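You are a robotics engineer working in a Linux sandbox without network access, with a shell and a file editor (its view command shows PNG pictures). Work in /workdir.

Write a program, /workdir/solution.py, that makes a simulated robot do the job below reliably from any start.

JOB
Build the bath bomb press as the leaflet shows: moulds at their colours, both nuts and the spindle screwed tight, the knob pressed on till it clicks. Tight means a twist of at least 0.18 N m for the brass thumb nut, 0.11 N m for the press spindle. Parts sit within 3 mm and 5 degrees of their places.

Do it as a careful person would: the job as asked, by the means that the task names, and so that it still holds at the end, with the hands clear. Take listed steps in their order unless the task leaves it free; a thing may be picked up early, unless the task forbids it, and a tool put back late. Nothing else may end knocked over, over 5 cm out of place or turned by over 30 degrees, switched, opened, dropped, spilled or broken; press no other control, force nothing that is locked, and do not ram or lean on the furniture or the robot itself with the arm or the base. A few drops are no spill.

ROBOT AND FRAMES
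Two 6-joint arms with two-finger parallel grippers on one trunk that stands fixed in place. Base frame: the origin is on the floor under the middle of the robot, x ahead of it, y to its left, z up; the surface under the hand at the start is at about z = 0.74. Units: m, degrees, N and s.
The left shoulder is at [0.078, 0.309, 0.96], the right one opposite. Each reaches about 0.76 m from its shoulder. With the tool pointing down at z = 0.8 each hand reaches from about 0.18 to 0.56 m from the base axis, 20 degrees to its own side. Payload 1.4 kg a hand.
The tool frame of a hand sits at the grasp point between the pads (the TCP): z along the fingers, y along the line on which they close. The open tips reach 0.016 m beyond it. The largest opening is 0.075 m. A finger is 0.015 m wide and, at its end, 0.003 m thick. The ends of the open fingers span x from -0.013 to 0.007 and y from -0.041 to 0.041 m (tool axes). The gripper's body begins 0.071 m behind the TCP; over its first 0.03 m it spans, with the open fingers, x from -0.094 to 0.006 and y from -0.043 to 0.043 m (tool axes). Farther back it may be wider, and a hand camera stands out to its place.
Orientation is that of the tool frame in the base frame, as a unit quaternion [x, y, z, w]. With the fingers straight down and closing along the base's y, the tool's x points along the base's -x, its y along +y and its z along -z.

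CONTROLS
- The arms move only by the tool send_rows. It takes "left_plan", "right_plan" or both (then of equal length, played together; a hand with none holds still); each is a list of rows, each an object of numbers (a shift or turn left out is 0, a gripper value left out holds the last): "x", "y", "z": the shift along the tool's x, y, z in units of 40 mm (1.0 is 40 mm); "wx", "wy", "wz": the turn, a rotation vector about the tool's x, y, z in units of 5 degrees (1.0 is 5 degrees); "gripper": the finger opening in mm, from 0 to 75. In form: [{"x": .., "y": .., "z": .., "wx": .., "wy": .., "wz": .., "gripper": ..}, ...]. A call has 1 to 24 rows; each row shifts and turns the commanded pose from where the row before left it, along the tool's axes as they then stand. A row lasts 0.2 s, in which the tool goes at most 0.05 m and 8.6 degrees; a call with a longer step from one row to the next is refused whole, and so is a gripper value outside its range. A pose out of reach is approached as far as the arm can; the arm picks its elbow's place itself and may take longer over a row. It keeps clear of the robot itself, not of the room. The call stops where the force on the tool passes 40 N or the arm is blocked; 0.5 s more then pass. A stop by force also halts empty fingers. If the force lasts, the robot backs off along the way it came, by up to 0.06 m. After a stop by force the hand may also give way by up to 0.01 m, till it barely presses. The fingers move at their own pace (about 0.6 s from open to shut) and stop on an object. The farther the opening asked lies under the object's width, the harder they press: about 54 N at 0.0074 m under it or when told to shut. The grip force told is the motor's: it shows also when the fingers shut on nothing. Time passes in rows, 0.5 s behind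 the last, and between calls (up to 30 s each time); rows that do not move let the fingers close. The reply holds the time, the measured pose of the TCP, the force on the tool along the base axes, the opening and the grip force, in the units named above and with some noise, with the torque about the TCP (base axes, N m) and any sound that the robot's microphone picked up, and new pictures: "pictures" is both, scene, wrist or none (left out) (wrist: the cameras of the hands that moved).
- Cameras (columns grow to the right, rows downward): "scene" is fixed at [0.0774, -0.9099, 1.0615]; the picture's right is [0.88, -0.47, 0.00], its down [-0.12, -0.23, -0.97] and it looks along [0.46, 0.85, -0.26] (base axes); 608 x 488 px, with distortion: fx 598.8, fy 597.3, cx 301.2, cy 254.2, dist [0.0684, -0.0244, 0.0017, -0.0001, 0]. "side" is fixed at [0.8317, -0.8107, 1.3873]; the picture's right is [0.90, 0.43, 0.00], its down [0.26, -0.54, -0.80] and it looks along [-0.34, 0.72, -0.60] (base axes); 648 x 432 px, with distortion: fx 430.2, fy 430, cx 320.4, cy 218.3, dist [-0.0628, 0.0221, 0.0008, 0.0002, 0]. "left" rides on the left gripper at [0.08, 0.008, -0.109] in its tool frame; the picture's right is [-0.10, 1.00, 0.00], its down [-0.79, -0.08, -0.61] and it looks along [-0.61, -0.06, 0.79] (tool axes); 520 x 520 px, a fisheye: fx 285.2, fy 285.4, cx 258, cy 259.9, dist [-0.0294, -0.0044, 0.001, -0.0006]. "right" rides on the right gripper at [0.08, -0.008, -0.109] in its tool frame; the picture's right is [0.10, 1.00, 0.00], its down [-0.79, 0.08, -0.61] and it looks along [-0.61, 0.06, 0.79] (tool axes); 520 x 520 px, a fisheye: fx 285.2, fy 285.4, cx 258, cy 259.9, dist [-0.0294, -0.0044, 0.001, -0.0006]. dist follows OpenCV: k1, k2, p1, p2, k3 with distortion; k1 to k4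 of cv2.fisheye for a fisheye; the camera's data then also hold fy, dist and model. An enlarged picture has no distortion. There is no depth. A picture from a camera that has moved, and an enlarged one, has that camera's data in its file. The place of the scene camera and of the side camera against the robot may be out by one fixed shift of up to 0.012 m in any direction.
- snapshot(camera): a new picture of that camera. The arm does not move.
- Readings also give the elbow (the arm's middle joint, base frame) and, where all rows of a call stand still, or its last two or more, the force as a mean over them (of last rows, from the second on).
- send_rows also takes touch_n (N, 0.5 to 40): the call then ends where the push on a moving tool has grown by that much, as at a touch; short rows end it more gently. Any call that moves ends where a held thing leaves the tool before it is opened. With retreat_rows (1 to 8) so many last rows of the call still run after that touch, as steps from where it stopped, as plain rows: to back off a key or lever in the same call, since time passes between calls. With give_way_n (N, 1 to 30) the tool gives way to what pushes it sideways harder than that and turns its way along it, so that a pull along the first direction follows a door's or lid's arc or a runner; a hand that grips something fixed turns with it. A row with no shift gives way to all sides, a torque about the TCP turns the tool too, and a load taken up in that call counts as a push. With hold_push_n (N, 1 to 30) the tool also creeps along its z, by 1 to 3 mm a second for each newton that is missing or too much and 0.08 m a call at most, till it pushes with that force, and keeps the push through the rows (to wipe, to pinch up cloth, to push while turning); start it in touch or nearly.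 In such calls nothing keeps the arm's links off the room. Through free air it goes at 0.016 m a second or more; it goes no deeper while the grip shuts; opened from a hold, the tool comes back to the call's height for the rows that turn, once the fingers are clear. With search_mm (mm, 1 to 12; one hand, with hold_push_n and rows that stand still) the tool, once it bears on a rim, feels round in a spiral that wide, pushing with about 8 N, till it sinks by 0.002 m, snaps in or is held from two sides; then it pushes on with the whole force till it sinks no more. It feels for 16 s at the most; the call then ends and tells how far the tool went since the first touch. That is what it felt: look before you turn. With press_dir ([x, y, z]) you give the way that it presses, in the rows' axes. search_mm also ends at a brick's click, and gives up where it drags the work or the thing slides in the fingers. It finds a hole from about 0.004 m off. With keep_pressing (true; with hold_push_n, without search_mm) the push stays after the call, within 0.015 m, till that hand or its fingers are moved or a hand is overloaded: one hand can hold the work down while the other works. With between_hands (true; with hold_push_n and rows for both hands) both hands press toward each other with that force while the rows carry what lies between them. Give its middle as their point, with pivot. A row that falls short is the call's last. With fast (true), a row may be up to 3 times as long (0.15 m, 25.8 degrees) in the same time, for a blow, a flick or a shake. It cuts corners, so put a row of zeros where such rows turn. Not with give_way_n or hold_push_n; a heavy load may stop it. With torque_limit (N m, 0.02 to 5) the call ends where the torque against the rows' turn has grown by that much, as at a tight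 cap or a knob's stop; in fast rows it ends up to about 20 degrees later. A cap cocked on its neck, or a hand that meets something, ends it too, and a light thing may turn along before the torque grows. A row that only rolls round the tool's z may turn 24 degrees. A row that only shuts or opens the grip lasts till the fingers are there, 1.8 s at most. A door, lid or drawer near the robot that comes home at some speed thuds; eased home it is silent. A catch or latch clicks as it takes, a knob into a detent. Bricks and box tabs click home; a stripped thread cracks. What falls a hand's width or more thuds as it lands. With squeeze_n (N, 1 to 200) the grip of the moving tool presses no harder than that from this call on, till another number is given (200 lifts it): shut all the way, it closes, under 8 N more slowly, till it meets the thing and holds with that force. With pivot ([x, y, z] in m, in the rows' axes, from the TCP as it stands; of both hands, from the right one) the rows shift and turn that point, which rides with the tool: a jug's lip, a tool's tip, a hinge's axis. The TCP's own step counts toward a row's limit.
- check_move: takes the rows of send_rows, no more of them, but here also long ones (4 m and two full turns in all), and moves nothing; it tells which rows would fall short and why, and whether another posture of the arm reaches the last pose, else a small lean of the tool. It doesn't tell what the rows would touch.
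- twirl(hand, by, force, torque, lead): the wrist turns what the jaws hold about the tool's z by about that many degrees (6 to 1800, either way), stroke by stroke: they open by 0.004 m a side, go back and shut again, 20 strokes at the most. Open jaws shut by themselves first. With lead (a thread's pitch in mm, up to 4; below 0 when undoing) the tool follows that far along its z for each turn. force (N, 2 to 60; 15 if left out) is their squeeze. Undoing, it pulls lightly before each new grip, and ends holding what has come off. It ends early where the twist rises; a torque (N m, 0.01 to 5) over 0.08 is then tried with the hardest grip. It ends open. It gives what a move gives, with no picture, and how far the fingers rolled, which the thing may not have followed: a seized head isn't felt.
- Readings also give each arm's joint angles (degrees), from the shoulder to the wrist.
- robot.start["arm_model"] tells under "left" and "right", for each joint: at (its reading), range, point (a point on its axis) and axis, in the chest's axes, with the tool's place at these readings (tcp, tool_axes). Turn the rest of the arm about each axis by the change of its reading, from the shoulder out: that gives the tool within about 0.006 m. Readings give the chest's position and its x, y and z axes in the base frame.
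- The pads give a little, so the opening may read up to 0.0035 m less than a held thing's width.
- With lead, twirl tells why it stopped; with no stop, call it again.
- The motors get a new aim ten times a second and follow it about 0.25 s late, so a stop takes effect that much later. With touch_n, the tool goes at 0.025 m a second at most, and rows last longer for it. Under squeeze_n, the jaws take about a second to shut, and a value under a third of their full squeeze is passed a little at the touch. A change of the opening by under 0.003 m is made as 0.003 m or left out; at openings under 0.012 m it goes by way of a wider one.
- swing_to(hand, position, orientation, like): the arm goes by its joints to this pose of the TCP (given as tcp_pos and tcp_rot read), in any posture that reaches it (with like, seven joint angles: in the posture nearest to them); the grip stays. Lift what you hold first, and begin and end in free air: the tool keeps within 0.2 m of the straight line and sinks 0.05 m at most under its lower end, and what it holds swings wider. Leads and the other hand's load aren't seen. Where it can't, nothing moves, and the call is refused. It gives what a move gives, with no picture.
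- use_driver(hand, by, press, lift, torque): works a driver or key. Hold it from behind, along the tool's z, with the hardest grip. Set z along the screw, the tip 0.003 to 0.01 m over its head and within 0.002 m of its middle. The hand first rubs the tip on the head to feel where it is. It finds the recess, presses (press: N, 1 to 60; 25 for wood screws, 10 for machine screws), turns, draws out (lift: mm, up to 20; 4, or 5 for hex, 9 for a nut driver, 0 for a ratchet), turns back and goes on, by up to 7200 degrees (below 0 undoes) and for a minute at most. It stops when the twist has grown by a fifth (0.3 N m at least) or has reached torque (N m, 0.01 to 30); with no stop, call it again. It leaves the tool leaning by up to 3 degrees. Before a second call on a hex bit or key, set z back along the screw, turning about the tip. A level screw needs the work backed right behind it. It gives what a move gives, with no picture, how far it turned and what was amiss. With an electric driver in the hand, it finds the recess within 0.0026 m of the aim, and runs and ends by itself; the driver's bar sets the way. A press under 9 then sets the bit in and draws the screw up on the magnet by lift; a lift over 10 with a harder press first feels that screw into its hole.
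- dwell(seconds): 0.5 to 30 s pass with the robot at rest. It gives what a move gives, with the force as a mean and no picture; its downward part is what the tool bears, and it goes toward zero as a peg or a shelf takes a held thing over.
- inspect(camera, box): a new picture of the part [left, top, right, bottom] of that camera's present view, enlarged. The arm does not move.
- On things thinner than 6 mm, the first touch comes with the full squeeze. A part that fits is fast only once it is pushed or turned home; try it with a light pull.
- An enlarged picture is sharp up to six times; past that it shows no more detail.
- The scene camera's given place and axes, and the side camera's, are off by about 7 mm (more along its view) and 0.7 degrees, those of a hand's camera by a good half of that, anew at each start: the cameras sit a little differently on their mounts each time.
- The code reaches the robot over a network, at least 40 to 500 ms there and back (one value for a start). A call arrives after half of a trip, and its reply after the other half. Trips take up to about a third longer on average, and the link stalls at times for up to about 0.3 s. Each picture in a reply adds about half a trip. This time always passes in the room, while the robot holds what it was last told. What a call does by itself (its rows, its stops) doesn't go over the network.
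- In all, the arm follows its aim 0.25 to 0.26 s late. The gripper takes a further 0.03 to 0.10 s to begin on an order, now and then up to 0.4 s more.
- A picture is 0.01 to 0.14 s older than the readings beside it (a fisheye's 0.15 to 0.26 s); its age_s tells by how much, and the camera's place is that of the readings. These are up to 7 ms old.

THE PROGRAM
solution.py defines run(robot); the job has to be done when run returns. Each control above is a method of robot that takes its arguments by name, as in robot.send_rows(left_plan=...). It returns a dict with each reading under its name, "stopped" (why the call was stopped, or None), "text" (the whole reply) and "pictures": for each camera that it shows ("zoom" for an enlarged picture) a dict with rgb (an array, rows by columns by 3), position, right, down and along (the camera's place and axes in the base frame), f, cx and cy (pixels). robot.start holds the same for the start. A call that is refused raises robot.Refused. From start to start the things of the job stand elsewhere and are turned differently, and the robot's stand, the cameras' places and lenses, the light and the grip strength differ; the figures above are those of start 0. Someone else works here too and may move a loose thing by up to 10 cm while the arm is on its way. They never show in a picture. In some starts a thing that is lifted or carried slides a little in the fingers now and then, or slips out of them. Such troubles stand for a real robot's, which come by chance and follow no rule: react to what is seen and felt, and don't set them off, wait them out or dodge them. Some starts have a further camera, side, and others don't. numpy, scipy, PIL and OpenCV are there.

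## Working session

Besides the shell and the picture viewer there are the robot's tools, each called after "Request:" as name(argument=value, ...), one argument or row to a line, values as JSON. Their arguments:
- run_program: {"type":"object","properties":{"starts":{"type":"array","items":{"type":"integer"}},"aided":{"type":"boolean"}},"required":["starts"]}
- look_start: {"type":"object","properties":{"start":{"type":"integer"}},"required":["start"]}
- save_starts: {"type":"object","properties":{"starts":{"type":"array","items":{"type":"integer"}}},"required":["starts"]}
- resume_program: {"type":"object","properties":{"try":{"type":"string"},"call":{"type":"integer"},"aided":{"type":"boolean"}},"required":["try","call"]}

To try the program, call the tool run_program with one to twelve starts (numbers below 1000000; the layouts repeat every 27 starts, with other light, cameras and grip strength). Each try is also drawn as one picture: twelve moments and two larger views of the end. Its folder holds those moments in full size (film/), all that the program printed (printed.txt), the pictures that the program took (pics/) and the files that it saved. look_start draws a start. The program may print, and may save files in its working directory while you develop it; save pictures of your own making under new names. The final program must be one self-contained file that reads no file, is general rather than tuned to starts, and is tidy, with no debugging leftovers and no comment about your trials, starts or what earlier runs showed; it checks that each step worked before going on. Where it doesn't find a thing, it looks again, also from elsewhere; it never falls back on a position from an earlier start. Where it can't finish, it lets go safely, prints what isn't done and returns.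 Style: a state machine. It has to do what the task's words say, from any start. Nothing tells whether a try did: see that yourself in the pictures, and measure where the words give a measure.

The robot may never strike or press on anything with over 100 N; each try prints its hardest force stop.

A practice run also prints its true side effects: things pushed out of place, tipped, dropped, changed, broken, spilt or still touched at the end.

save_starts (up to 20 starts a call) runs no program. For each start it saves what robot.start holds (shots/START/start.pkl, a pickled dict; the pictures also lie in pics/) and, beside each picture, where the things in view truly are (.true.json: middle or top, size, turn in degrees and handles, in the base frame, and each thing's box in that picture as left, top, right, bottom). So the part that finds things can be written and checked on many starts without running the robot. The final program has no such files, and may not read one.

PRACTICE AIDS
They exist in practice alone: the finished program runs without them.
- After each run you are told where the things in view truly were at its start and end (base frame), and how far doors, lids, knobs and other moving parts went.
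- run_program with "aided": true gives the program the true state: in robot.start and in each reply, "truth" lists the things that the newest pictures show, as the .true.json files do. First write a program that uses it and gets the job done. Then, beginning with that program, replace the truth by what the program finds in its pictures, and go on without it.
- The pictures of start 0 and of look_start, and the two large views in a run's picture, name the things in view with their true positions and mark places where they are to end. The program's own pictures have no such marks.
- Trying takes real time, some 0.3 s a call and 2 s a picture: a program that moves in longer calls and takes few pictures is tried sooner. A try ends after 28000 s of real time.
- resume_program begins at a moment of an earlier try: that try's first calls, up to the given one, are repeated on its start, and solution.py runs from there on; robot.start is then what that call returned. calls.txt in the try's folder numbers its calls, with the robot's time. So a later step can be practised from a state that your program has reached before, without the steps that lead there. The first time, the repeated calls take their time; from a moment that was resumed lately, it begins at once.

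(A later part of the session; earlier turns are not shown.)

```bash
cd /workdir && cat src/p7_job.py
```

```text
# ---------------------------------------------------------------- the job

WORK_PLACE = np.array([0.30, 0.0, TABLE + 19 * MM])
# Where the hands look from and where they rest: x, y, z, heading and tilt.
LOOKOUTS = {'left': [(0.36, 0.22, 0.96, -40, 15), (0.42, 0.12, 0.95, -30, 15), (0.44, 0.08, 0.94, -75, 8),
                     (0.48, 0.19, 0.94, 0, 15), (0.49, 0.33, 0.94, 0, 15), (0.49, 0.31, 0.93, 45, 12)],
            'right': [(0.42, -0.13, 0.95, 10, 15), (0.44, -0.22, 0.94, 60, 5), (0.48, -0.34, 0.94, 0, 15),
                      (0.46, -0.50, 0.94, -10, 15), (0.49, -0.46, 0.93, -50, 12), (0.55, -0.46, 0.93, 0, 25)]}
REST = {'left': (0.29, 0.42, 0.97, 0, 0), 'right': (0.29, -0.42, 0.97, 0, 0)}
PATIENCE = 10
CLICKS = ('snap', 'click')


def lookout(x, y, z, heading, tilt):
    return pose(aimed(heading * DEG, tilt * DEG), (x, y, z))


def over_table(place):
    return np.append(place[:2, 3], WORK_PLACE[2])


@dataclass(eq=False)
class Step:
    """A part to fit, in millimetres: its seat on the base and the heights at which its foot meets a rim.

    It has so much play at the last rim, is centred on the part of another step, and is lowered
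    to so far short of its seat. part is set once the step is done.
    """
    name: str
    tray: str = 'cream tray'
    y: float = 0.0
    z: float = 0.0
    rims: tuple = ()
    play: float = 1.0
    on: 'Step' = None
    short: float = 0.0
    torque: float = 0.0
    part: Body = None
    rounds: int = 0
    troubles: int = 0

    def fastens(self):
        return self.torque > 0 or self.name == 'knob'


def leaflet():
    lowers = [Step(colour + ' lower mould', 'black tray', y, -5, (0,), 1.3) for colour, y in POCKETS.items()]
    sleeves = [Step('sleeve', 'black tray', lower.y, 0, (25,), 2, lower) for lower in lowers]
    uppers = [Step(colour + ' upper mould', 'black tray', sleeve.y, 26.2, (52,), 2, sleeve)
              for colour, sleeve in zip(POCKETS, sleeves)]
    tubes = [Step('tube', y=y, rims=(120, 97)) for y in (-POST, POST)]
    plate, bar = Step('plate', 'blue tray', z=63, rims=(120, 97), short=5), Step('bar', 'blue tray', z=96.2, rims=(120,))
    nuts = [Step('nut', y=y, z=110.2, rims=(120,), short=6, torque=0.18) for y in (-POST, POST)]
    spindle = Step('spindle', z=75.2, rims=(110.2,), play=1.5, on=bar, short=11, torque=0.11)
    knob = Step('knob', z=126.2, rims=(136.2,), play=1.5, on=spindle)
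    return [Step('base', 'blue tray'), *lowers, *sleeves, *uppers, *tubes, plate, bar, *nuts, spindle, knob]


class Job(Rig):
    """The state machine: each state is a method that returns the next one, or raises Trouble."""

    def __init__(self, robot):
        super().__init__(robot)
        self.steps = leaflet()
        self.base = self.world.add('base', shift(WORK_PLACE + (0.17, -0.08, 0)), np.zeros((6, 6)))
        self.world.things.remove(self.base)
        self.step, self.arm = self.steps[0], self.right
        self.part = self.hold = self.spin = None
        self.direct, self.eyes, self.idle = False, [], []
        self.last_seen, self.unfound = {}, set()

    # ---- finding the things

    def missing(self):
        names = [step.name for step in self.steps]
        for thing in self.world.things:
            if thing.name in names:
                names.remove(thing.name)
        return names

    def known(self, name):
        return [thing for thing in self.world.things if thing.name == name]

    def guesses(self, name):
        """Poses in which a missing part may well be."""
        places = [self.last_seen[name]] if name in self.last_seen else []
        if name == 'spindle':
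            places += [tray.pose() @ shift(SPINDLE_STAND * MM) for tray in self.known('cream tray')]
        if name == self.step.name:
            places += [self.seat(height) for height in {self.step.z, self.step.z + self.step.short, *self.step.rims}]
        return places

    def lose(self, body):
        note('  lost', body.name, body.pose()[:3, 3] / MM)  # dev
        self.last_seen[body.name] = body.pose()
        self.unfound.discard(body.name)
        if body is self.base:
            self.world.things.remove(body)
            self.steps[0].part = None
        else:
            self.world.refuted += [] if body.confirmed else [(body.name, body.pose())]
            self.world.forget(body)
            self.part = None

    def park(self, arm):
        if norm((arm.pose() - lookout(*REST[arm.side]))[:3, 3]) > 30 * MM:
            self.travel(arm, lookout(*REST[arm.side]))

    def survey(self):
        """Looks over the table with both hands and finds the kit."""
        views = []
        for places in zip(*(LOOKOUTS[arm.side] for arm in self.arms)):
            self.glide({arm: [drawn_in(arm, lookout(*place), arm.q)] for arm, place in zip(self.arms, places)}, 42 * MM)
            for arm in self.right, self.left:
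                views.append(self.look(arm))
                if not self.known('base'):
                    self.world.locate(self.base, views[-1])
        trays = list(dict.fromkeys(step.tray for step in self.steps))
        self.world.find([name for name in self.missing() if name not in ('base', 'spindle')] + trays, views)
        self.world.find(['spindle'], views, self.guesses('spindle'))
        note('missing', self.missing())  # dev
        return self.choose

    def scan(self, name, spot):
        """Looks for a thing from two sides of a spot; gives it, if it is found."""
        arm, views, count = self.nearest(spot), [], len(self.world.things)
        self.park(self.other(arm))
        for tool in itertools.islice(vantages(self.world, arm, spot, 0.17 + 0.7 * SHAPES[name].radius), 2):
            self.travel(arm, tool, None if arm.held else 75 * MM)
            views.append(self.look(arm))
            views[-1].focus = spot
            if not self.known('base'):
                self.world.locate(self.base, views[-1])
        if name != 'base':
            self.world.find([name], views, self.guesses(name), upset=True)
        return self.world.things[-1] if len(self.world.things) > count else None

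    def search(self):
        """Looks for a missing thing at one spot after another, outward from where it should be.

        What it sees off to the side of a spot, it looks at again squarely.
        """
        name = next(name for name in self.missing() if name not in self.unfound)
        tray = next(step.tray for step in self.steps if step.name == name)
        likely = [self.last_seen.get(name), *(each.pose() for each in self.known(tray)), self.base.pose()]
        first = over_table(next(place for place in likely if place is not None))
        spots = grid((0.29, 0.47, 0.65), np.arange(-0.63, 0.46, 0.18), [WORK_PLACE[2]])
        self.watched = {}
        for spot in [first, *sorted(spots, key=lambda spot: norm(spot - first))]:
            found = self.scan(name, spot)
            if found not in (None, self.base) and norm(over_table(found.pose()) - spot) > 80 * MM:
                self.world.forget(found)
                found = self.scan(name, over_table(found.pose()))
            if found:
                return self.choose
        self.unfound.add(name)
        return self.choose

    # ---- deciding what to do

    def choose(self):
        """Turns to the first step that is not done, and to the part for it."""
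        if set(self.missing()) - self.unfound:
            return self.search
        if self.arm.held:
            return self.set_down
        self.step = step = next((step for step in self.steps if not step.part and not skipped(step)), None)
        if step is None or step.name == STOP_AT:
            return self.finish
        parts = [part for part in self.known(step.name) if all(part is not other.part for other in self.steps)]
        if not parts:
            step.troubles += PATIENCE // 3
            self.unfound.discard(step.name)
            raise Trouble(f'no {step.name} is in sight')
        if step.name == 'base':
            return self.check_base
        self.part = min(parts, key=lambda part: norm((part.pose() - self.seat())[:3, 3]))
        if step.fastens() and self.sits(step.rims[0] - step.z + 2, 12):
            self.world.hand_over(self.part, self.base)
            self.arm = self.nearest(self.seat()[:3, 3])
            return self.regrip
        return self.tick_off if self.sits() else self.plan

    def seat(self, height=None):
        """Where the step's part is to sit, or to hover with its foot at a height over the base."""
        step = self.step
        place = np.array([0, step.y, step.z if height is None else height]) * MM
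        if step.on:
            below = step.on.part.local
            place[:2] = (below[:3, 3] + below[:3, 2] * (step.rims[0] * MM - below[2, 3]) / below[2, 2])[:2]
        return self.base.pose() @ shift(place)

    def sits(self, above=2.7, degrees=4.5):
        """Whether the part is upright on its seat, or at most so many millimetres above it."""
        shape = self.part.shape
        place = max((inverse(self.seat()) @ self.part.pose() @ flip for flip in flips_of(shape)), key=lambda place: place[2, 2])
        ends = np.outer((1, -1), shape.span * Y)
        offs = (carry(place, ends * np.sign(place[1, 1])) - ends) / MM
        note('  sits', *offs[:2 - shape.round], round(np.degrees(np.arccos(min(place[2, 2], 1))), 1))  # dev
        return (norm(offs[:, :2]).max() < 7 and -9 < offs[:, 2].min() and offs[:, 2].max() < above
                and place[2, 2] > np.cos(degrees * DEG))

    def planner(self):
        step = self.step
        return Planner(self.world, self.part, self.seat(step.z + step.short), (step.rims[0] - step.z + 15) * MM)

    def plan(self):
        """Settles how to take the part; after trouble it comes at it from another side."""
        wishes = {'roll': wrap(1.3 * self.step.troubles, 3.5), 'insist': 0.6} if self.step.troubles else {}
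        pick, self.direct = self.planner().plan(**wishes)
        self.step.rounds += 1
        if self.step.rounds > 2 * PATIENCE:
            return self.finish
        self.world.reframe(self.part, pick.flip)
        self.arm, self.hold = pick.arm, replace(pick.hold, tool=pick.spin @ pick.hold.tool)
        note('  plan', pick.arm.side, self.direct, round(pick.worth, 2), round(pick.hold.cost, 2), pick.hold.tool[2, :3], self.part.pose()[:3, 3] / MM, self.part.pose()[:3, 2])  # dev
        return self.grasp

    def tick_off(self):
        """Counts the step as done; that the part sits level on its seat tells where exactly it is."""
        step, part = self.step, self.part
        self.world.hand_over(part, self.base)
        level = max((part.local @ flip for flip in flips_of(part.shape)), key=lambda place: place[2, 2])
        self.world.reframe(part, inverse(part.local) @ level)
        seat = inverse(self.base.pose()) @ self.seat() @ yawed(bearing(part.local[:, 0]))
        doubt = spread((0.6 * step.play, 0.6 * step.play, 1.5 if step.fastens() else 0.4), (0.4, 0.4, 90))
        self.world.learn(part, self.base, seat, np.diag(doubt ** -2))
        note('  ticked', part.local[:3, 3] / MM)  # dev
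        step.part, self.part = part, None
        return self.choose

    # ---- the base

    def check_base(self):
        place = self.base.pose()
        near = norm((place[:3, 3] - WORK_PLACE)[:2]) < 25 * MM and abs(place[1, 0]) < np.sin(8 * DEG)
        note('  base', place[:3, 3] / MM, bearing(place[:, 0]) / DEG)  # dev
        if near or self.step.rounds > 3 or any(step.part for step in self.steps if step.name == 'plate'):
            self.step.part = self.base
            return self.choose
        return self.grasp_base

    def base_goal(self):
        return shift(WORK_PLACE) @ yawed(np.pi * (self.base.pose()[1, 1] < 0))

    def post_hold(self, arm):
        """How a hand should hold the post on its side, in the base's frame."""
        side, goal = np.sign(arm.points[0, 1]), self.base_goal()
        post, room, choices = pose(goal[:3, :3]) @ shift(side * POST * MM * Y), Room(self.world, *self.arms), []
        for tilt, heading in itertools.product(range(0, 41, 10), range(-90, 31, 15)):
            hold = Hold(post @ yawed(side * heading * DEG) @ gripping(84, 6, tilt), 28 * MM)
            worths = [best_turn(room, arm, place, hold, 45 * MM, [pose()])[0] for place in (self.base.pose(), goal)]
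            choices.append((min(worths) - 0.02 * tilt - 0.004 * abs(heading), hold.tool))
        note('  post', arm.side, round(max(choices, key=FIRST)[0], 2))  # dev
        return max(choices, key=FIRST)[1]

    def grasp_base(self):
        """Each hand takes one post."""
        self.watched, self.part = {self.base: NUDGE}, self.base
        holds = {arm: self.post_hold(arm) for arm in self.arms}
        for arm in sorted(self.arms, key=lambda arm: norm((arm.pose() - self.base.pose() @ holds[arm])[:3, 3])):
            self.travel(arm, backed(self.base.pose() @ holds[arm], APPROACH + 10 * MM), 40 * MM)
            self.look(arm)
            if not self.base.seen():
                raise Trouble('the base is not where it was')
        for _ in range(2):
            self.glide({arm: self.line(arm, self.base.pose() @ holds[arm]) for arm in self.arms}, 12 * MM)
            for arm in self.arms:
                self.look(arm)
        self.grip(self.arms, 0)
        if any(abs(arm.opening - 12 * MM) > 5 * MM for arm in self.arms):
            raise Trouble('the fingers missed a post')
        return self.move_base

    def move_base(self):
        """Both hands lift the base and set it down where both can work on it, or wherever one of them loses it."""
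        start, goal, lift = self.base.pose(), self.base_goal(), shift(35 * MM * Z)
        holds = {arm: inverse(start) @ arm.pose() for arm in self.arms}
        self.step.rounds += 1
        try:
            for place in start, shift((start - goal)[1, 3] * Y) @ goal, goal:
                self.glide({arm: self.line(arm, lift @ place @ holds[arm]) for arm in self.arms}, 15 * MM, free=False)
        except Trouble:
            arm = max(self.arms, key=lambda arm: arm.opening)
            place = arm.pose() @ inverse(holds[arm])
            goal = shift(over_table(place)) @ yawed(bearing(place[:, 0]))
        self.base.local = goal
        self.world.loosen(self.base, spread((5, 5, 0.3), (0.1, 0.1, 2)))
        with contextlib.suppress(Trouble):
            ways = {arm: [arm.goal] if arm.empty() else self.line(arm, goal @ holds[arm]) for arm in self.arms}
            self.glide(ways, 15 * MM, free=False)
        self.grip(self.arms, 40 * MM)
        self.glide({arm: self.line(arm, backed(arm.pose(), 70 * MM)) for arm in self.arms}, 18 * MM)
        self.eyes = self.arms
        if not self.watch():
            raise Trouble('the base is not where it was put')
        self.part = None
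        return self.choose

    # ---- taking a part

    def elbow_room(self):
        room = Room(self.world, self.part, *self.arms)
        return room.margin(self.part.pose() @ self.hold.tool, hand_shape(self.hold.opening()))

    def grasp(self):
        """Closes in on the part, look by look; plans anew if it turns out to lie less free than was thought."""
        arm, part, hold, room = self.arm, self.part, self.hold, self.elbow_room()
        self.watched, self.eyes = dict.fromkeys([part, *self.known(self.step.tray)], NUDGE), [arm]
        self.park(self.other(arm))
        self.travel(arm, backed(part.pose() @ hold.tool, APPROACH), hold.opening())
        for attempt in range(7):
            if not self.watch():
                raise Trouble(f'the {part.name} is not where it was')
            tool = part.pose() @ hold.tool
            miss = to_twist(inverse(tool) @ arm.pose())
            note('  at grasp', miss / spread(1, 1))  # dev
            if (abs(miss[:3]) < (1 + 0.1 * attempt) * np.array([1.7, 1.7, 1.3]) * MM).all():
                break
            if not attempt and self.elbow_room() < min(room - 0.5, 0.6):
                note('  replan', round(room, 2), round(self.elbow_room(), 2))  # dev
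                return self.plan
            self.watched = {part: NUDGE}
            lined_up = attempt > 3 or attempt and (miss[2] > -6 * MM or abs(miss[1]) < 2.2 * MM and miss[2] > -35 * MM)
            self.slide(arm, backed(tool, 0 if lined_up else 28 * MM))
        self.take(arm, part, hold.width)
        self.watched = {}
        self.rise(arm, Room(self.world, *self.arms).headway(part.pose(), part.shape))
        self.look(arm)
        note('  in hand', to_twist(part.local @ hold.tool) / spread(1, 1))  # dev
        return self.bring if self.direct and not self.belied(part) else self.set_down

    def belied(self, body):
        """Whether the last picture should have shown a thing well, and did not."""
        return body.fit is not None and body.fit.count > 40 and body.fit.merit() < 0.35

    def watch(self):
        """Looks with the hands that are near; gives whether any of them saw the part."""
        sightings = []
        for arm in self.eyes:
            self.look(arm)
            sightings.append(self.part.seen())
        return any(sightings)

    def in_hand(self):
        return Hold(inverse(self.part.local), self.arm.opening)

    def set_down(self):
        """Puts the part on a free spot, from where it is easier to fit."""
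        arm, part = self.arm, self.part
        _, place, rest = self.planner().staging([Pick(0, arm, self.in_hand())])
        note('  stage', place[:3, 3] / MM, place[:3, 2], rest[:3, 2])  # dev
        self.watched, self.eyes = {}, [arm]
        self.park(self.other(arm))
        self.travel(arm, shift(25 * MM * Z) @ place @ inverse(part.local))
        self.look(arm)
        self.slide(arm, shift(6 * MM * Z) @ place @ inverse(part.local))
        self.slide(arm, shift(-1.5 * MM * Z) @ place @ inverse(part.local), 3 * MM, free=False)
        if not part.shape.round:
            self.go_slack(arm)
        note('  set down', to_twist(inverse(place) @ part.pose()) / spread(1, 1))  # dev
        self.let_go(arm, None)
        part.local = shift((part.local - place)[:3, 3] * (1, 1, 0)) @ rest
        self.world.loosen(part, spread((2, 2, 1), 2))
        self.watched = {part: NUDGE}
        if not self.watch():
            self.lose(part)
        return self.choose

    # ---- fitting it

    def tool(self, height, aside=np.zeros(6)):
        """The tool's pose with the held part over its seat, its foot at a height over the base."""
        return self.seat(height) @ from_twist(aside) @ self.spin @ inverse(self.part.local)

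    def off(self, height):
        """The held part's twist from that place."""
        return to_twist(inverse(self.seat(height)) @ self.part.pose() @ inverse(self.spin))

    def bring(self):
        """Holds the part over its seat; the other hand looks at the far end of a long one."""
        arm, part, step, planner = self.arm, self.part, self.step, self.planner()
        wishes = {'roll': -100 * DEG, 'insist': 2} if step.torque and part.local[2, 2] < -0.99 else {}
        _, self.spin = best_turn(planner.room, arm, planner.seat, self.in_hand(), planner.rise,
                                 turns_of(part.shape, planner.seat), least=-0.6, **wishes)
        if self.spin is None:
            raise Trouble(f'the {part.name} sits badly in the fingers')
        self.watched = {self.base: NUDGE}
        self.travel(arm, self.tool(step.rims[0] + 15))
        self.look(arm)
        if self.belied(self.base):
            self.lose(self.base)
            raise Trouble('the base is not where it was')
        if not part.shape.round:
            helper = self.other(arm)
            end = min(carry(part.pose(), np.outer((1, -1), part.shape.span * Y)), key=lambda end: norm(end - helper.points[0]))
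            for tool in itertools.islice(vantages(self.world, helper, end, 0.17), 1):
                with contextlib.suppress(Trouble):
                    self.travel(helper, tool)
                self.look(helper)
                self.eyes = [arm, helper]
        return self.enter

    def align(self, height, play, aside):
        """Nudges the hovering part till its holes or its foot lie true over the seat."""
        reach = self.part.shape.span
        for attempt in range(5):
            miss = self.off(height) - aside
            note('    align', miss / spread(1, 1))  # dev
            if norm([abs(miss[0]) + reach * abs(miss[5]), miss[1]]) < play * MM and abs(miss[2]) < 2.5 * MM:
                break
            kept = miss * (0, 0, 0, 1, reach == 0, reach == 0) * (attempt > 0 and norm(miss[3:5]) < 1 * DEG)
            self.slide(self.arm, self.tool(height, aside + kept), 6 * MM)

    def past(self, rim):
        """Whether both ends of the part have gone below a rim."""
        off = self.off(rim)
        return off[2] + self.part.shape.span * abs(off[3]) < -2.5 * MM

    def swivel(self, height):
        """Swings a slab's higher end from side to side, so that its hole drops over the post."""
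        lower_end = -self.part.shape.span * np.sign(self.off(height)[3])
        swings = [angle * DEG * np.array([lower_end, 0, 0, 0, 0, 1]) for angle in (1.5, -1.5, 0)]
        way = [self.joints(self.arm, self.tool(height, swing), self.arm.q) for swing in swings]
        self.glide({self.arm: way}, 3 * MM, free=False)

    def enter(self):
        """Passes each rim; where the part lands on one, it tries again a little to the side."""
        arm, part, step = self.arm, self.part, self.step
        for rim in step.rims:
            play, depth = step.play if rim == step.rims[-1] else 2.5, max(rim - (6 if part.shape.round else 9), step.z - 1)
            for attempt in range(8):
                aside = 0.8 * play * MM * max(attempt - 1, 0) ** 0.5 * np.append(turn(2.4 * attempt * Z)[0], np.zeros(3))
                self.align(rim + 4, 1.6, aside)
                self.watch()
                self.align(rim + 4, max(play / 2, 0.8), aside)
                aside[3:] = self.off(rim)[3:] * (1, 1, part.shape.round)
                self.slide(arm, self.tool(depth, aside), 3 * MM, free=False)
                self.watch()
                note('  entered', self.off(rim) / spread(1, 1))  # dev
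                if not part.shape.round and not self.past(rim):
                    self.swivel(depth)
                    self.watch()
                    note('  swivelled', self.off(rim) / spread(1, 1))  # dev
                if self.past(rim):
                    break
                self.slide(arm, self.tool(rim + 4))
            else:
                raise Trouble(f'the {part.name} does not go in')
        return self.press if step.name == 'knob' else self.lower

    def lower(self):
        arm, step = self.arm, self.step
        for push in 1, 6:
            self.slide(arm, self.tool(step.z + step.short - push), 8 * MM, free=False)
            self.watch()
            note('  seated', self.off(step.z) / spread(1, 1))  # dev
            if self.off(step.z + step.short)[2] < 2.5 * MM:
                break
        else:
            raise Trouble(f'the {step.name} sticks')
        if not step.torque:
            return self.release
        if self.part.local[2, 2] < -0.99:
            self.idle = []
            return self.screw
        self.let_go(arm, self.base)
        return self.regrip

    def release(self):
        self.watched = {self.base: NUDGE, self.part: SETTLE}
        self.let_go(self.arm, self.base)
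        if not (self.watch() and self.sits()):
            raise Trouble(f'the {self.part.name} does not sit in its place')
        return self.tick_off

    # ---- fastening it

    def arc(self, push=0.0):
        """The joints for a clockwise stroke round the part, held from above and pushed down by so many millimetres."""
        arm, way = self.arm, []
        place = self.seat((inverse(self.base.pose()) @ self.part.pose())[2, 3] / MM)
        for share in np.linspace(0, 1, 27):
            turned = shift(-push * (1 + share) * MM * Z) @ place @ yawed(outward(arm, place) + (130 - 260 * share) * DEG)
            way.append(arm.solve(turned @ holds_of(self.step.name)[0].tool))
        way = [q for q in way if q is not None and abs(arm.roll(q)) < 103 * DEG]
        if not way:
            raise Trouble(f'the {self.step.name} is out of reach')
        return way

    def regrip(self):
        """Sets the open fingers, from straight above, round a part that stands on its thread or stub."""
        arm, self.hold = self.arm, holds_of(self.step.name)[0]
        self.watched, self.eyes, self.idle = {self.base: NUDGE, self.part: SETTLE}, [arm], []
        self.park(self.other(arm))
        for distance in 30, 0:
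            way = self.arc()
            tool = backed(arm.pose(way[0 if self.step.torque else len(way) // 2]), distance * MM)
            if distance:
                self.travel(arm, tool, self.hold.opening())
            else:
                self.slide(arm, tool)
            if not self.watch():
                raise Trouble(f'the {self.step.name} is not where it was')
        return self.screw if self.step.torque else self.press

    def screw(self):
        """One stroke, with a grip so light that it slips before the thread can strip."""
        arm = self.arm
        self.disown(arm, self.base)
        way = [q for q in self.arc(1) if arm.roll(q) > arm.roll(arm.q) + 3 * DEG] or [arm.q]
        stopped = self.glide({arm: way}, 130 * MM, 0, free=False, squeeze_n=12, fast=True, torque_limit=0.15)
        note('   turned', stopped, arm.twist, arm.opening, round(arm.roll(arm.q) / DEG), self.part.local[2, 3] / MM - self.step.z)  # dev
        if abs(arm.opening - self.hold.width) > 6 * MM:
            raise Trouble(f'the fingers missed the {self.step.name}')
        if stopped or arm.twist > 0.14:
            return self.tighten
        self.idle.append(arm.twist)
        self.part.local = shift(-0.8 * MM * Z) @ self.part.local
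        self.world.loosen(self.part, spread((0.1, 0.1, 0.4), 0.1))
        return self.rewind

    def rewind(self):
        arm = self.arm
        if len(self.idle) > 24:
            raise Trouble(f'the {self.step.name} does not come tight')
        way = [q for q in self.arc()[::-1] if arm.roll(q) < arm.roll(arm.q) - 3 * DEG] or [arm.q]
        self.glide({arm: way}, 130 * MM, self.hold.opening(), fast=True)
        self.look(arm)
        return self.screw

    def tighten(self):
        """Turns on by degrees with the full grip, till the twist is well over the one asked and the joints' own."""
        arm, twists = self.arm, [0.0]
        self.grip([arm], 0)
        start, own = arm.pose(), max(np.median(self.idle or [0]), 0.03)
        for angle in range(1, 60):
            q = arm.solve(start @ yawed(angle * DEG), arm.q)
            if q is None or angle > 12 and max(twists[-6:]) < own + 0.07:
                break
            self.glide({arm: [q]}, 10 * MM, free=False)
            twists.append(arm.twist)
            note('   twist', angle, arm.twist, round(arm.roll(arm.q) / DEG, 1))  # dev
            if np.mean(twists[-2:]) > self.step.torque + own + max(0.13 - 0.0015 * angle, 0.07):
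                self.ease_off(arm)
                return self.release
        self.ease_off(arm)
        self.idle.append(own)
        return self.rewind

    def press(self):
        """Pushes the knob down, harder and harder, till it is heard to snap on."""
        arm, self.heard = self.arm, ''
        self.disown(arm, self.base)
        self.grip([arm], 0)
        start = arm.pose()
        for depth in np.arange(7, 64, 7) * MM:
            self.slide(arm, shift(-depth * Z) @ start, 4 * MM, free=False)
            note('   pressed', depth, arm.push, self.heard)  # dev
            if arm.push > 29 or any(sound in self.heard for sound in CLICKS):
                break
        self.ease_off(arm)
        if not any(sound in self.heard for sound in CLICKS):
            raise Trouble('the knob has not clicked')
        return self.release

    # ---- when things go wrong

    def recover(self):
        """Gets the hands into free air, and sees whether the part is still where it is thought to be."""
        self.step.troubles += 1
        if self.step.troubles > PATIENCE + 2 * bool(self.arm.held):
            return self.finish
        if self.arm.empty():
            self.disown(self.arm, None)
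        for arm in self.other(self.arm), self.arm:
            if arm.held:
                self.park(self.other(arm))
                self.rise(arm, Room(self.world, *self.arms).headway(arm.held.pose(), arm.held.shape) + 10 * MM)
            elif arm.pose()[2, 3] < 0.93:
                self.grip([arm], np.clip(arm.opening + 12 * MM, 40 * MM, 75 * MM))
                self.rise(arm, 45 * MM)
        if self.part in self.world.things:
            self.watched = {self.part: NUDGE if self.part is self.base else SETTLE}
            self.eyes = self.arms if self.part is self.base else [self.arm]
            if not self.watch() and not self.arm.held:
                self.lose(self.part)
        return self.choose

    def finish(self):
        """Lowers and lets go what is still held, clears the hands and tells what is left to do."""
        arm = self.arm
        if arm.held:
            with contextlib.suppress(Trouble):
                height = carry(arm.held.pose(), arm.held.shape.cloud)[:, 2].min() - TABLE
                self.glide({arm: self.line(arm, shift(-height * Z) @ arm.pose())}, 5 * MM, free=False, touch_n=8)
        for arm in self.arms:
            with contextlib.suppress(Trouble):
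                if arm.held or self.step and arm.pose()[2, 3] < 0.93:
                    self.let_go(arm, None)
            with contextlib.suppress(Trouble):
                self.park(arm)
        undone = [step.name for step in self.steps if not step.part]
        print('Not done: ' + ', '.join(undone) if undone else 'The press is built.')
```

```bash
cd /workdir && cat src/p0_head.py src/p1_geo.py src/p3_arm.py src/p6_rig.py src/p8_run.py
```

```text
"""Builds the bath bomb press with two arms, guided by the hand cameras.

One Kalman filter holds the errors of both arms and the poses of all things; it is fed by
fitting the things' outlines to the pictures. A state machine takes the leaflet's steps in
order, checks each one and repeats what has failed. Lengths are metres, angles radians.
"""
import contextlib
import itertools
from dataclasses import dataclass, replace
from functools import cached_property, lru_cache
from operator import itemgetter

import cv2
import numpy as np
from scipy.spatial import ConvexHull
from scipy.spatial.transform import Rotation

MM = 0.001
DEG = np.pi / 180
X, Y, Z = np.eye(3)
FIRST = itemgetter(0)


# ---------------------------------------------------------------- poses

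def norm(v):
    return np.sqrt(np.square(v).sum(-1))


def unit(v):
    return v / np.maximum(norm(v), 1e-12)[..., None]


def skew(v):
    return np.array([[0, -v[2], v[1]], [v[2], 0, -v[0]], [-v[1], v[0], 0]])


def turn(vector):
    angle, k = norm(vector) + 1e-12, skew(vector)
    return np.eye(3) + np.sin(angle) / angle * k + (1 - np.cos(angle)) / angle ** 2 * k @ k


def pose(rotation=np.eye(3), position=(0, 0, 0)):
    result = np.eye(4)
    result[:3, :3], result[:3, 3] = rotation, position
    return result


def shift(vector):
    return pose(position=vector)


def yawed(angle):
    return pose(turn(angle * Z))


def inverse(t):
    return pose(t[:3, :3].T, -t[:3, :3].T @ t[:3, 3])


def carry(t, points):
    return points @ t[:3, :3].T + t[:3, 3]


def from_twist(twist):
    return pose(turn(twist[3:]), twist[:3])


def to_twist(t):
    return np.concatenate([t[:3, 3], Rotation.from_matrix(t[:3, :3]).as_rotvec()])


def adjoint(t):
    result = np.zeros((6, 6))
    result[:3, :3] = result[3:, 3:] = t[:3, :3]
    result[:3, 3:] = skew(t[:3, 3]) @ t[:3, :3]
    return result


def spread(millimetres, degrees):
    """Standard deviations of a twist."""
    return np.concatenate([np.ones(3) * millimetres * MM, np.ones(3) * degrees * DEG])


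def wrap(angle, period=2 * np.pi):
    return (angle + period / 2) % period - period / 2


def bearing(vector):
    return np.arctan2(vector[1], vector[0])


def aimed(heading, tilt=0.0, lean=0.0):
    """Tool axes, fingers down: the camera looks along heading, tilt swings the tips that way."""
    return turn(heading * Z) @ turn(lean * X) @ turn(-tilt * Y) @ np.diag([-1.0, 1.0, -1.0])


# ---------------------------------------------------------------- arms

JOINTS = [0, 1, 3, 4, 5, 6]
LINK_MASS = np.array([0, 1.4, 1.0, 0.45, 0.4, 0.7])
FLEX = np.array([0, 0.04, 0.2, 0.4, 1.5, 0]) * DEG
FRICTION = np.array([0.11, 0.25, 0.21, 0.18, 0.13, 0.13]) * DEG
TRUNK = np.array([0.172, 0, 0.88])  # its upper front edge


class Arm:
    """One arm: its joints as read and as commanded, and where its tool truly is.

    errors holds joint offsets, link flex per N m, drift with posture, and the stand's twist.
    """

    def __init__(self, start, side):
        model, chest = start['arm_model'][side], np.array(start['chest position'])
        self.side = side
        self.rest = np.radians(model['at'])[JOINTS]
        self.limits = np.radians(model['range'])[JOINTS]
        self.points = np.array(model['point'])[JOINTS] + chest
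        self.axes = unit(np.array(model['axis'])[JOINTS])
        self.skews = np.array([skew(axis) for axis in self.axes])
        self.rest_tool = pose(Rotation.from_matrix(np.transpose(model['tool_axes'])).as_matrix(),
                              np.array(model['tcp']) + chest)
        self.errors = np.concatenate([np.zeros(6), FLEX, np.zeros(12)])
        self.held = None
        self.read(start)
        self.seen_from = self.q
        self.relax()

    def relax(self):
        """Takes the command to lie where the arm is."""
        self.aim, self.goal, self.sense = self.q, self.q, np.zeros(6)

    def read(self, reply):
        self.reading = pose(Rotation.from_quat(reply[self.side + '_tcp_rot']).as_matrix(),
                            reply[self.side + '_tcp_pos'])
        self.q = self.joints_for(self.reading, np.radians(reply[self.side + '_joint angles'])[JOINTS],
                                 margin=-0.2)[0]
        self.opening = reply[self.side + '_grip_width']
        self.twist, self.push = reply[self.side + '_ft_torque'][2], reply[self.side + '_contact_force'][2]

    def empty(self):
        return self.opening < 4 * MM

    def chain(self, q):
        """The tool's pose and each joint's axis and place at these angles."""
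        angle = (q - self.rest)[:, None, None]
        links = np.tile(np.eye(4), (6, 1, 1))
        links[:, :3, :3] += np.sin(angle) * self.skews + (1 - np.cos(angle)) * self.skews @ self.skews
        links[:, :3, 3] = self.points - np.einsum('jab,jb->ja', links[:, :3, :3], self.points)
        for j in range(1, 6):
            links[j] = links[j - 1] @ links[j]
        axes = np.einsum('jab,jb->ja', links[:, :3, :3], self.axes)
        points = np.einsum('jab,jb->ja', links[:, :3, :3], self.points) + links[:, :3, 3]
        return links[5] @ self.rest_tool, axes, points

    def weight_torques(self, q):
        tool, axes, points = self.chain(q)
        middles = np.vstack([(points[:4] + points[1:5]) / 2, points[5], carry(tool, np.array([-0.04, 0, -0.1]))])
        load = self.held.shape.mass if self.held else 0.0
        mass = np.cumsum(LINK_MASS[::-1])[::-1] + load
        moment = np.cumsum((LINK_MASS[:, None] * middles)[::-1], 0)[::-1] + load * tool[:3, 3]
        lever = moment - mass[:, None] * points
        return 9.81 * (axes[:, 1] * lever[:, 0] - axes[:, 0] * lever[:, 1])

    def bend(self, q):
        return self.errors[:6] + self.errors[6:12] * self.weight_torques(q) + self.errors[12:18]

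    def pose(self, q=None):
        q = self.q if q is None else q
        return from_twist(self.errors[18:]) @ self.chain(q + self.bend(q))[0]

    def jacobian(self, size):
        _, axes, points = self.chain(self.q + self.bend(self.q))
        screws = adjoint(from_twist(self.errors[18:])) @ np.hstack([np.cross(points, axes), axes]).T
        result = np.zeros((6, size))
        result[:, self.block] = np.hstack([screws, screws * self.weight_torques(self.q), screws, np.eye(6)])
        return result

    def nudge(self, step):
        self.errors += step

    def joints_for(self, target, q, margin=3 * DEG):
        """Joint angles that put the unbent arm's tool at target, and how far they miss it."""
        for _ in range(30):
            tool, axes, points = self.chain(q)
            miss = np.concatenate([target[:3, 3] - tool[:3, 3], 0.2 * to_twist(target @ inverse(tool))[3:]])
            if norm(miss) < 2e-5:
                break
            slope = np.hstack([np.cross(axes, tool[:3, 3] - points), 0.2 * axes]).T
            step = slope.T @ np.linalg.solve(slope @ slope.T + (1e-6 + 0.02 * miss @ miss) * np.eye(6), miss)
            q = np.clip(q + step * min(1, 0.5 / abs(step).max()), self.limits[:, 0] + margin, self.limits[:, 1] - margin)
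        return q, norm(miss)

    def solve(self, target, q=None):
        """Readings at which the tool is truly at target; None if that is out of easy reach."""
        target = inverse(from_twist(self.errors[18:])) @ target
        wrist = carry(target @ inverse(self.rest_tool), self.points[5])
        if norm(wrist - self.points[1]) > 0.6:
            return None
        bent, miss = self.joints_for(target, self.rest if q is None else q, margin=-5 * DEG)
        q = bent - self.bend(bent - self.errors[:6])
        return q if miss < 0.1 * MM and self.ease(q) > 0 else None

    def roll(self, q):
        """The last joint's angle, counted the way that screws go in."""
        return q[5] * np.sign(self.axes[5] @ self.rest_tool[:3, 2])

    def ease(self, q):
        """How far the joints are from their limits, the elbow from being stretched and the hand from the trunk."""
        hand = carry(self.chain(q)[0], hand_shape(60 * MM).cloud)
        trunk = min((hand - TRUNK)[:, ::2].max(1).min(), hand[:, 0].min() - 0.03, norm((hand - self.points[0])[:, :2]).min() - 0.1)
        return min((q - self.limits[:, 0]).min() - 2 * DEG, (self.limits[:, 1] - q).min() - 2 * DEG,
                   q[2] - 30 * DEG, trunk / (2 * MM) * DEG)

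    def strain(self):
        """How much farther the tool is from its command than friction and its load account for."""
        load = self.held.shape.mass if self.held else 0.0
        return norm((self.chain(self.aim)[0] - self.reading)[:3, 3]) - (15 + 45 * load) * MM

    def rows(self, path):
        """Rows that take the joints through these angles, one row each.

        The command (aim) runs ahead of each joint (goal) by its friction, the way that it turns (sense).
        """
        rows, before = [], self.chain(self.aim)[0]
        for q in path:
            sense = np.clip(self.sense + (q - self.goal) / (0.04 * DEG), -1, 1)
            self.aim = self.aim + q - self.goal + FRICTION * (sense - self.sense)
            self.goal, self.sense, after = q, sense, self.chain(self.aim)[0]
            step = to_twist(inverse(before) @ after) / spread(40, 5)
            rows.append(dict(zip(('x', 'y', 'z', 'wx', 'wy', 'wz'), step.tolist())))
            before = after
        return rows

    def lengths(self, path):
        """How far the tool goes on each leg of a path, turns counted in."""
        tools = [self.chain(q)[0] for q in path]
        steps = np.array([to_twist(inverse(a) @ b) for a, b in itertools.pairwise(tools)])
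        return np.maximum(norm(steps[:, :3]), 0.33 * norm(steps[:, 3:]))

    def spaced(self, corners, shares):
        """The joints at these shares of a path's length, and that length."""
        path = np.vstack([np.linspace(a, b, 2 + int(abs(b - a).max() / (8 * DEG))) for a, b in itertools.pairwise(corners)])
        marks = np.append(0, np.cumsum(self.lengths(path) + 1e-7))
        return np.column_stack([np.interp(shares * marks[-1], marks, joint) for joint in path.T]), marks[-1]


# ---------------------------------------------------------------- moving and looking

# How far things may shift unseen: in the fingers, on the table, and as they are let go.
SLIP = spread((2, 0.3, 3), (1, 5, 1))
NUDGE = spread((4, 4, 0.3), (0.3, 0.3, 2))
SETTLE = spread((3, 3, 2), 3)


class Rig:
    """The robot, and what it has learnt of itself and of the things."""

    def __init__(self, robot):
        self.robot, self.world = robot, World(robot.start)
        self.left, self.right = self.arms = self.world.arms
        self.watched, self.heard = {}, ''

    def other(self, arm):
        return self.right if arm is self.left else self.left

    def nearest(self, point):
        return min(self.arms, key=lambda arm: norm(point - arm.points[0]))

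    def call(self, control, **arguments):
        try:
            reply = getattr(self.robot, control)(**arguments)
        except self.robot.Refused as refusal:
            raise Trouble(str(refusal)) from refusal
        self.heard += str(reply.get('heard') or '')
        for arm in self.arms:
            if arm.side + '_tcp_pos' in reply:
                arm.read(reply)
        return reply

    def send(self, plans, **options):
        """Sends rows for one or both arms; gives why they were stopped, if they were."""
        for first in range(0, max(map(len, plans.values())), 24):
            rows = {arm.side + '_plan': plan[first:first + 24] for arm, plan in plans.items()}
            reply = self.call('send_rows', **rows, **options)
            stopped = reply['stopped'] or next((key for key in reply if 'out of reach' in key), None)
            if stopped:
                note('  stopped:', stopped)  # dev
                for arm in plans:
                    arm.relax()
                return stopped
        return None

    def glide(self, ways, pace, opening=None, free=True, **options):
        """Takes arms through joint angles, starting and ending gently, at up to pace metres a row.

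        Where an arm ends in free air, its next move is reckoned from where it has got to.
        Gives whether a torque limit ended the move.
        """
        length = max(arm.spaced([arm.goal, *way], np.zeros(1))[1] for arm, way in ways.items())
        ramp = min(1 + pace / (12 * MM), 2 if options.get('fast') else 5)
        for count in itertools.count(1):
            speeds = np.minimum(np.minimum(np.arange(count) + 1, count - np.arange(count)) / ramp, 1)
            if speeds.sum() * pace >= length:
                break
        shares, first = speeds.cumsum() / speeds.sum(), [] if opening is None else [{'gripper': opening / MM}]
        plans = {arm: first + arm.rows(arm.spaced([arm.goal, *way], shares)[0]) + [{}] for arm, way in ways.items()}
        stopped = self.send(plans, **options)
        if any(arm.held and arm.empty() for arm in ways):
            raise Trouble('a part has slipped out of the fingers')
        if stopped and not ('torque_limit' in options and 'torque' in stopped):
            raise Trouble(stopped)
        for arm in ways if free else ():
            if arm.strain() > 0:
                self.go_slack(arm)
                arm.relax()
                raise Trouble(f'the {arm.side} hand is held up')
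            arm.goal = arm.q
        return bool(stopped)

    def ease_off(self, arm):
        """Takes the command back to where the arm is, so that it no longer pushes."""
        self.glide({arm: [arm.q]}, 8 * MM, free=False)

    def go_slack(self, arm):
        """Also takes back what the command had in hand to bear a load."""
        arm.goal = arm.aim
        self.ease_off(arm)

    def joints(self, arm, tool, near):
        q = arm.solve(tool, near)
        q = arm.solve(tool) if q is None else q
        if q is None:
            raise Trouble('a pose is out of reach')
        return q

    def travel(self, arm, tool, opening=None):
        """Takes a hand to a pose, over whatever is in the way."""
        way = route(Room(self.world, arm), arm, self.joints(arm, tool, arm.q), max(arm.opening, opening or 0))
        self.glide({arm: way}, 42 * MM, opening)

    def line(self, arm, tool):
        """The joints that take the tool straight to a pose."""
        start, way = arm.pose(arm.goal), [arm.goal]
        move = to_twist(inverse(start) @ tool)
        for share in np.linspace(0, 1, 2 + int(norm(move[:3]) / (10 * MM)))[1:]:
            way.append(self.joints(arm, start @ from_twist(share * move), way[-1]))
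        return way[1:]

    def slide(self, arm, tool, pace=10 * MM, free=True):
        self.glide({arm: self.line(arm, tool)}, pace, free=free)

    def rise(self, arm, height):
        way = [arm.q]
        for step in np.linspace(0, height, 2 + int(height / (10 * MM)))[1:]:
            way.append(raised(arm, way[-1], arm.pose()[2, 3] + step))
        self.glide({arm: way}, 12 * MM)

    def grip(self, arms, opening):
        self.send({arm: [{'gripper': opening / MM}] for arm in arms}, squeeze_n=200)

    def look(self, arm):
        view = View(self.call('snapshot', camera=arm.side)['pictures'][arm.side])
        self.world.absorb(view, arm, self.watched | {each.held: SLIP for each in self.arms if each.held})
        shown(self, view)  # dev
        return view

    def take(self, arm, part, width):
        """Shuts the fingers on a part, which they centre and square up."""
        self.grip([arm], 0)
        note('  took', part.name, round(arm.opening / MM, 1))  # dev
        if abs(arm.opening - width) > 6.5 * MM or arm.empty():
            raise Trouble(f'the fingers missed the {part.name}')
        arm.held = part
        self.world.hand_over(part, arm)
        flat = width < 20 * MM
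        axes = np.array([Z] if part.shape.round else [X, Y] if flat else [Y])
        points = part.shape.middle + 15 * MM * np.vstack([axes, -axes])
        self.world.loosen(part, spread((0.5, 3, 0.5), (30 if flat else 3, 1, 0 if part.shape.round else 3)))
        for _ in range(2):
            across = np.tile(part.local[1, :3], (len(points), 1))
            slope = np.hstack([across, np.cross(points, across)]) / (0.2 * MM)
            self.world.learn(part, arm, part.local, slope.T @ slope, -slope.T @ carry(part.local, points)[:, 1] / (0.2 * MM))

    def disown(self, arm, onto):
        """Takes the part in the fingers to be borne by something else from now on."""
        if arm.held:
            self.world.hand_over(arm.held, onto)
            self.world.loosen(arm.held, spread((1, 1, 2), (1.5, 1.5, 0.5)))
            arm.held = None

    def let_go(self, arm, onto):
        """Opens the fingers and draws them off the part."""
        self.disown(arm, onto)
        self.grip([arm], min(arm.opening + 12 * MM, 75 * MM))
        arm.goal = arm.q
        self.glide({arm: [drawn_in(arm, backed(arm.pose(), distance * MM), arm.q) for distance in (10, 20, 32)]}, 14 * MM)


def run(robot):
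    job = Job(robot)
    state = job.survey
    while state:
        try:
            state = state()
        except (Trouble, np.linalg.LinAlgError) as trouble:
            print(f'Trouble with the {job.step.name}: {trouble}')
            state = job.recover
```

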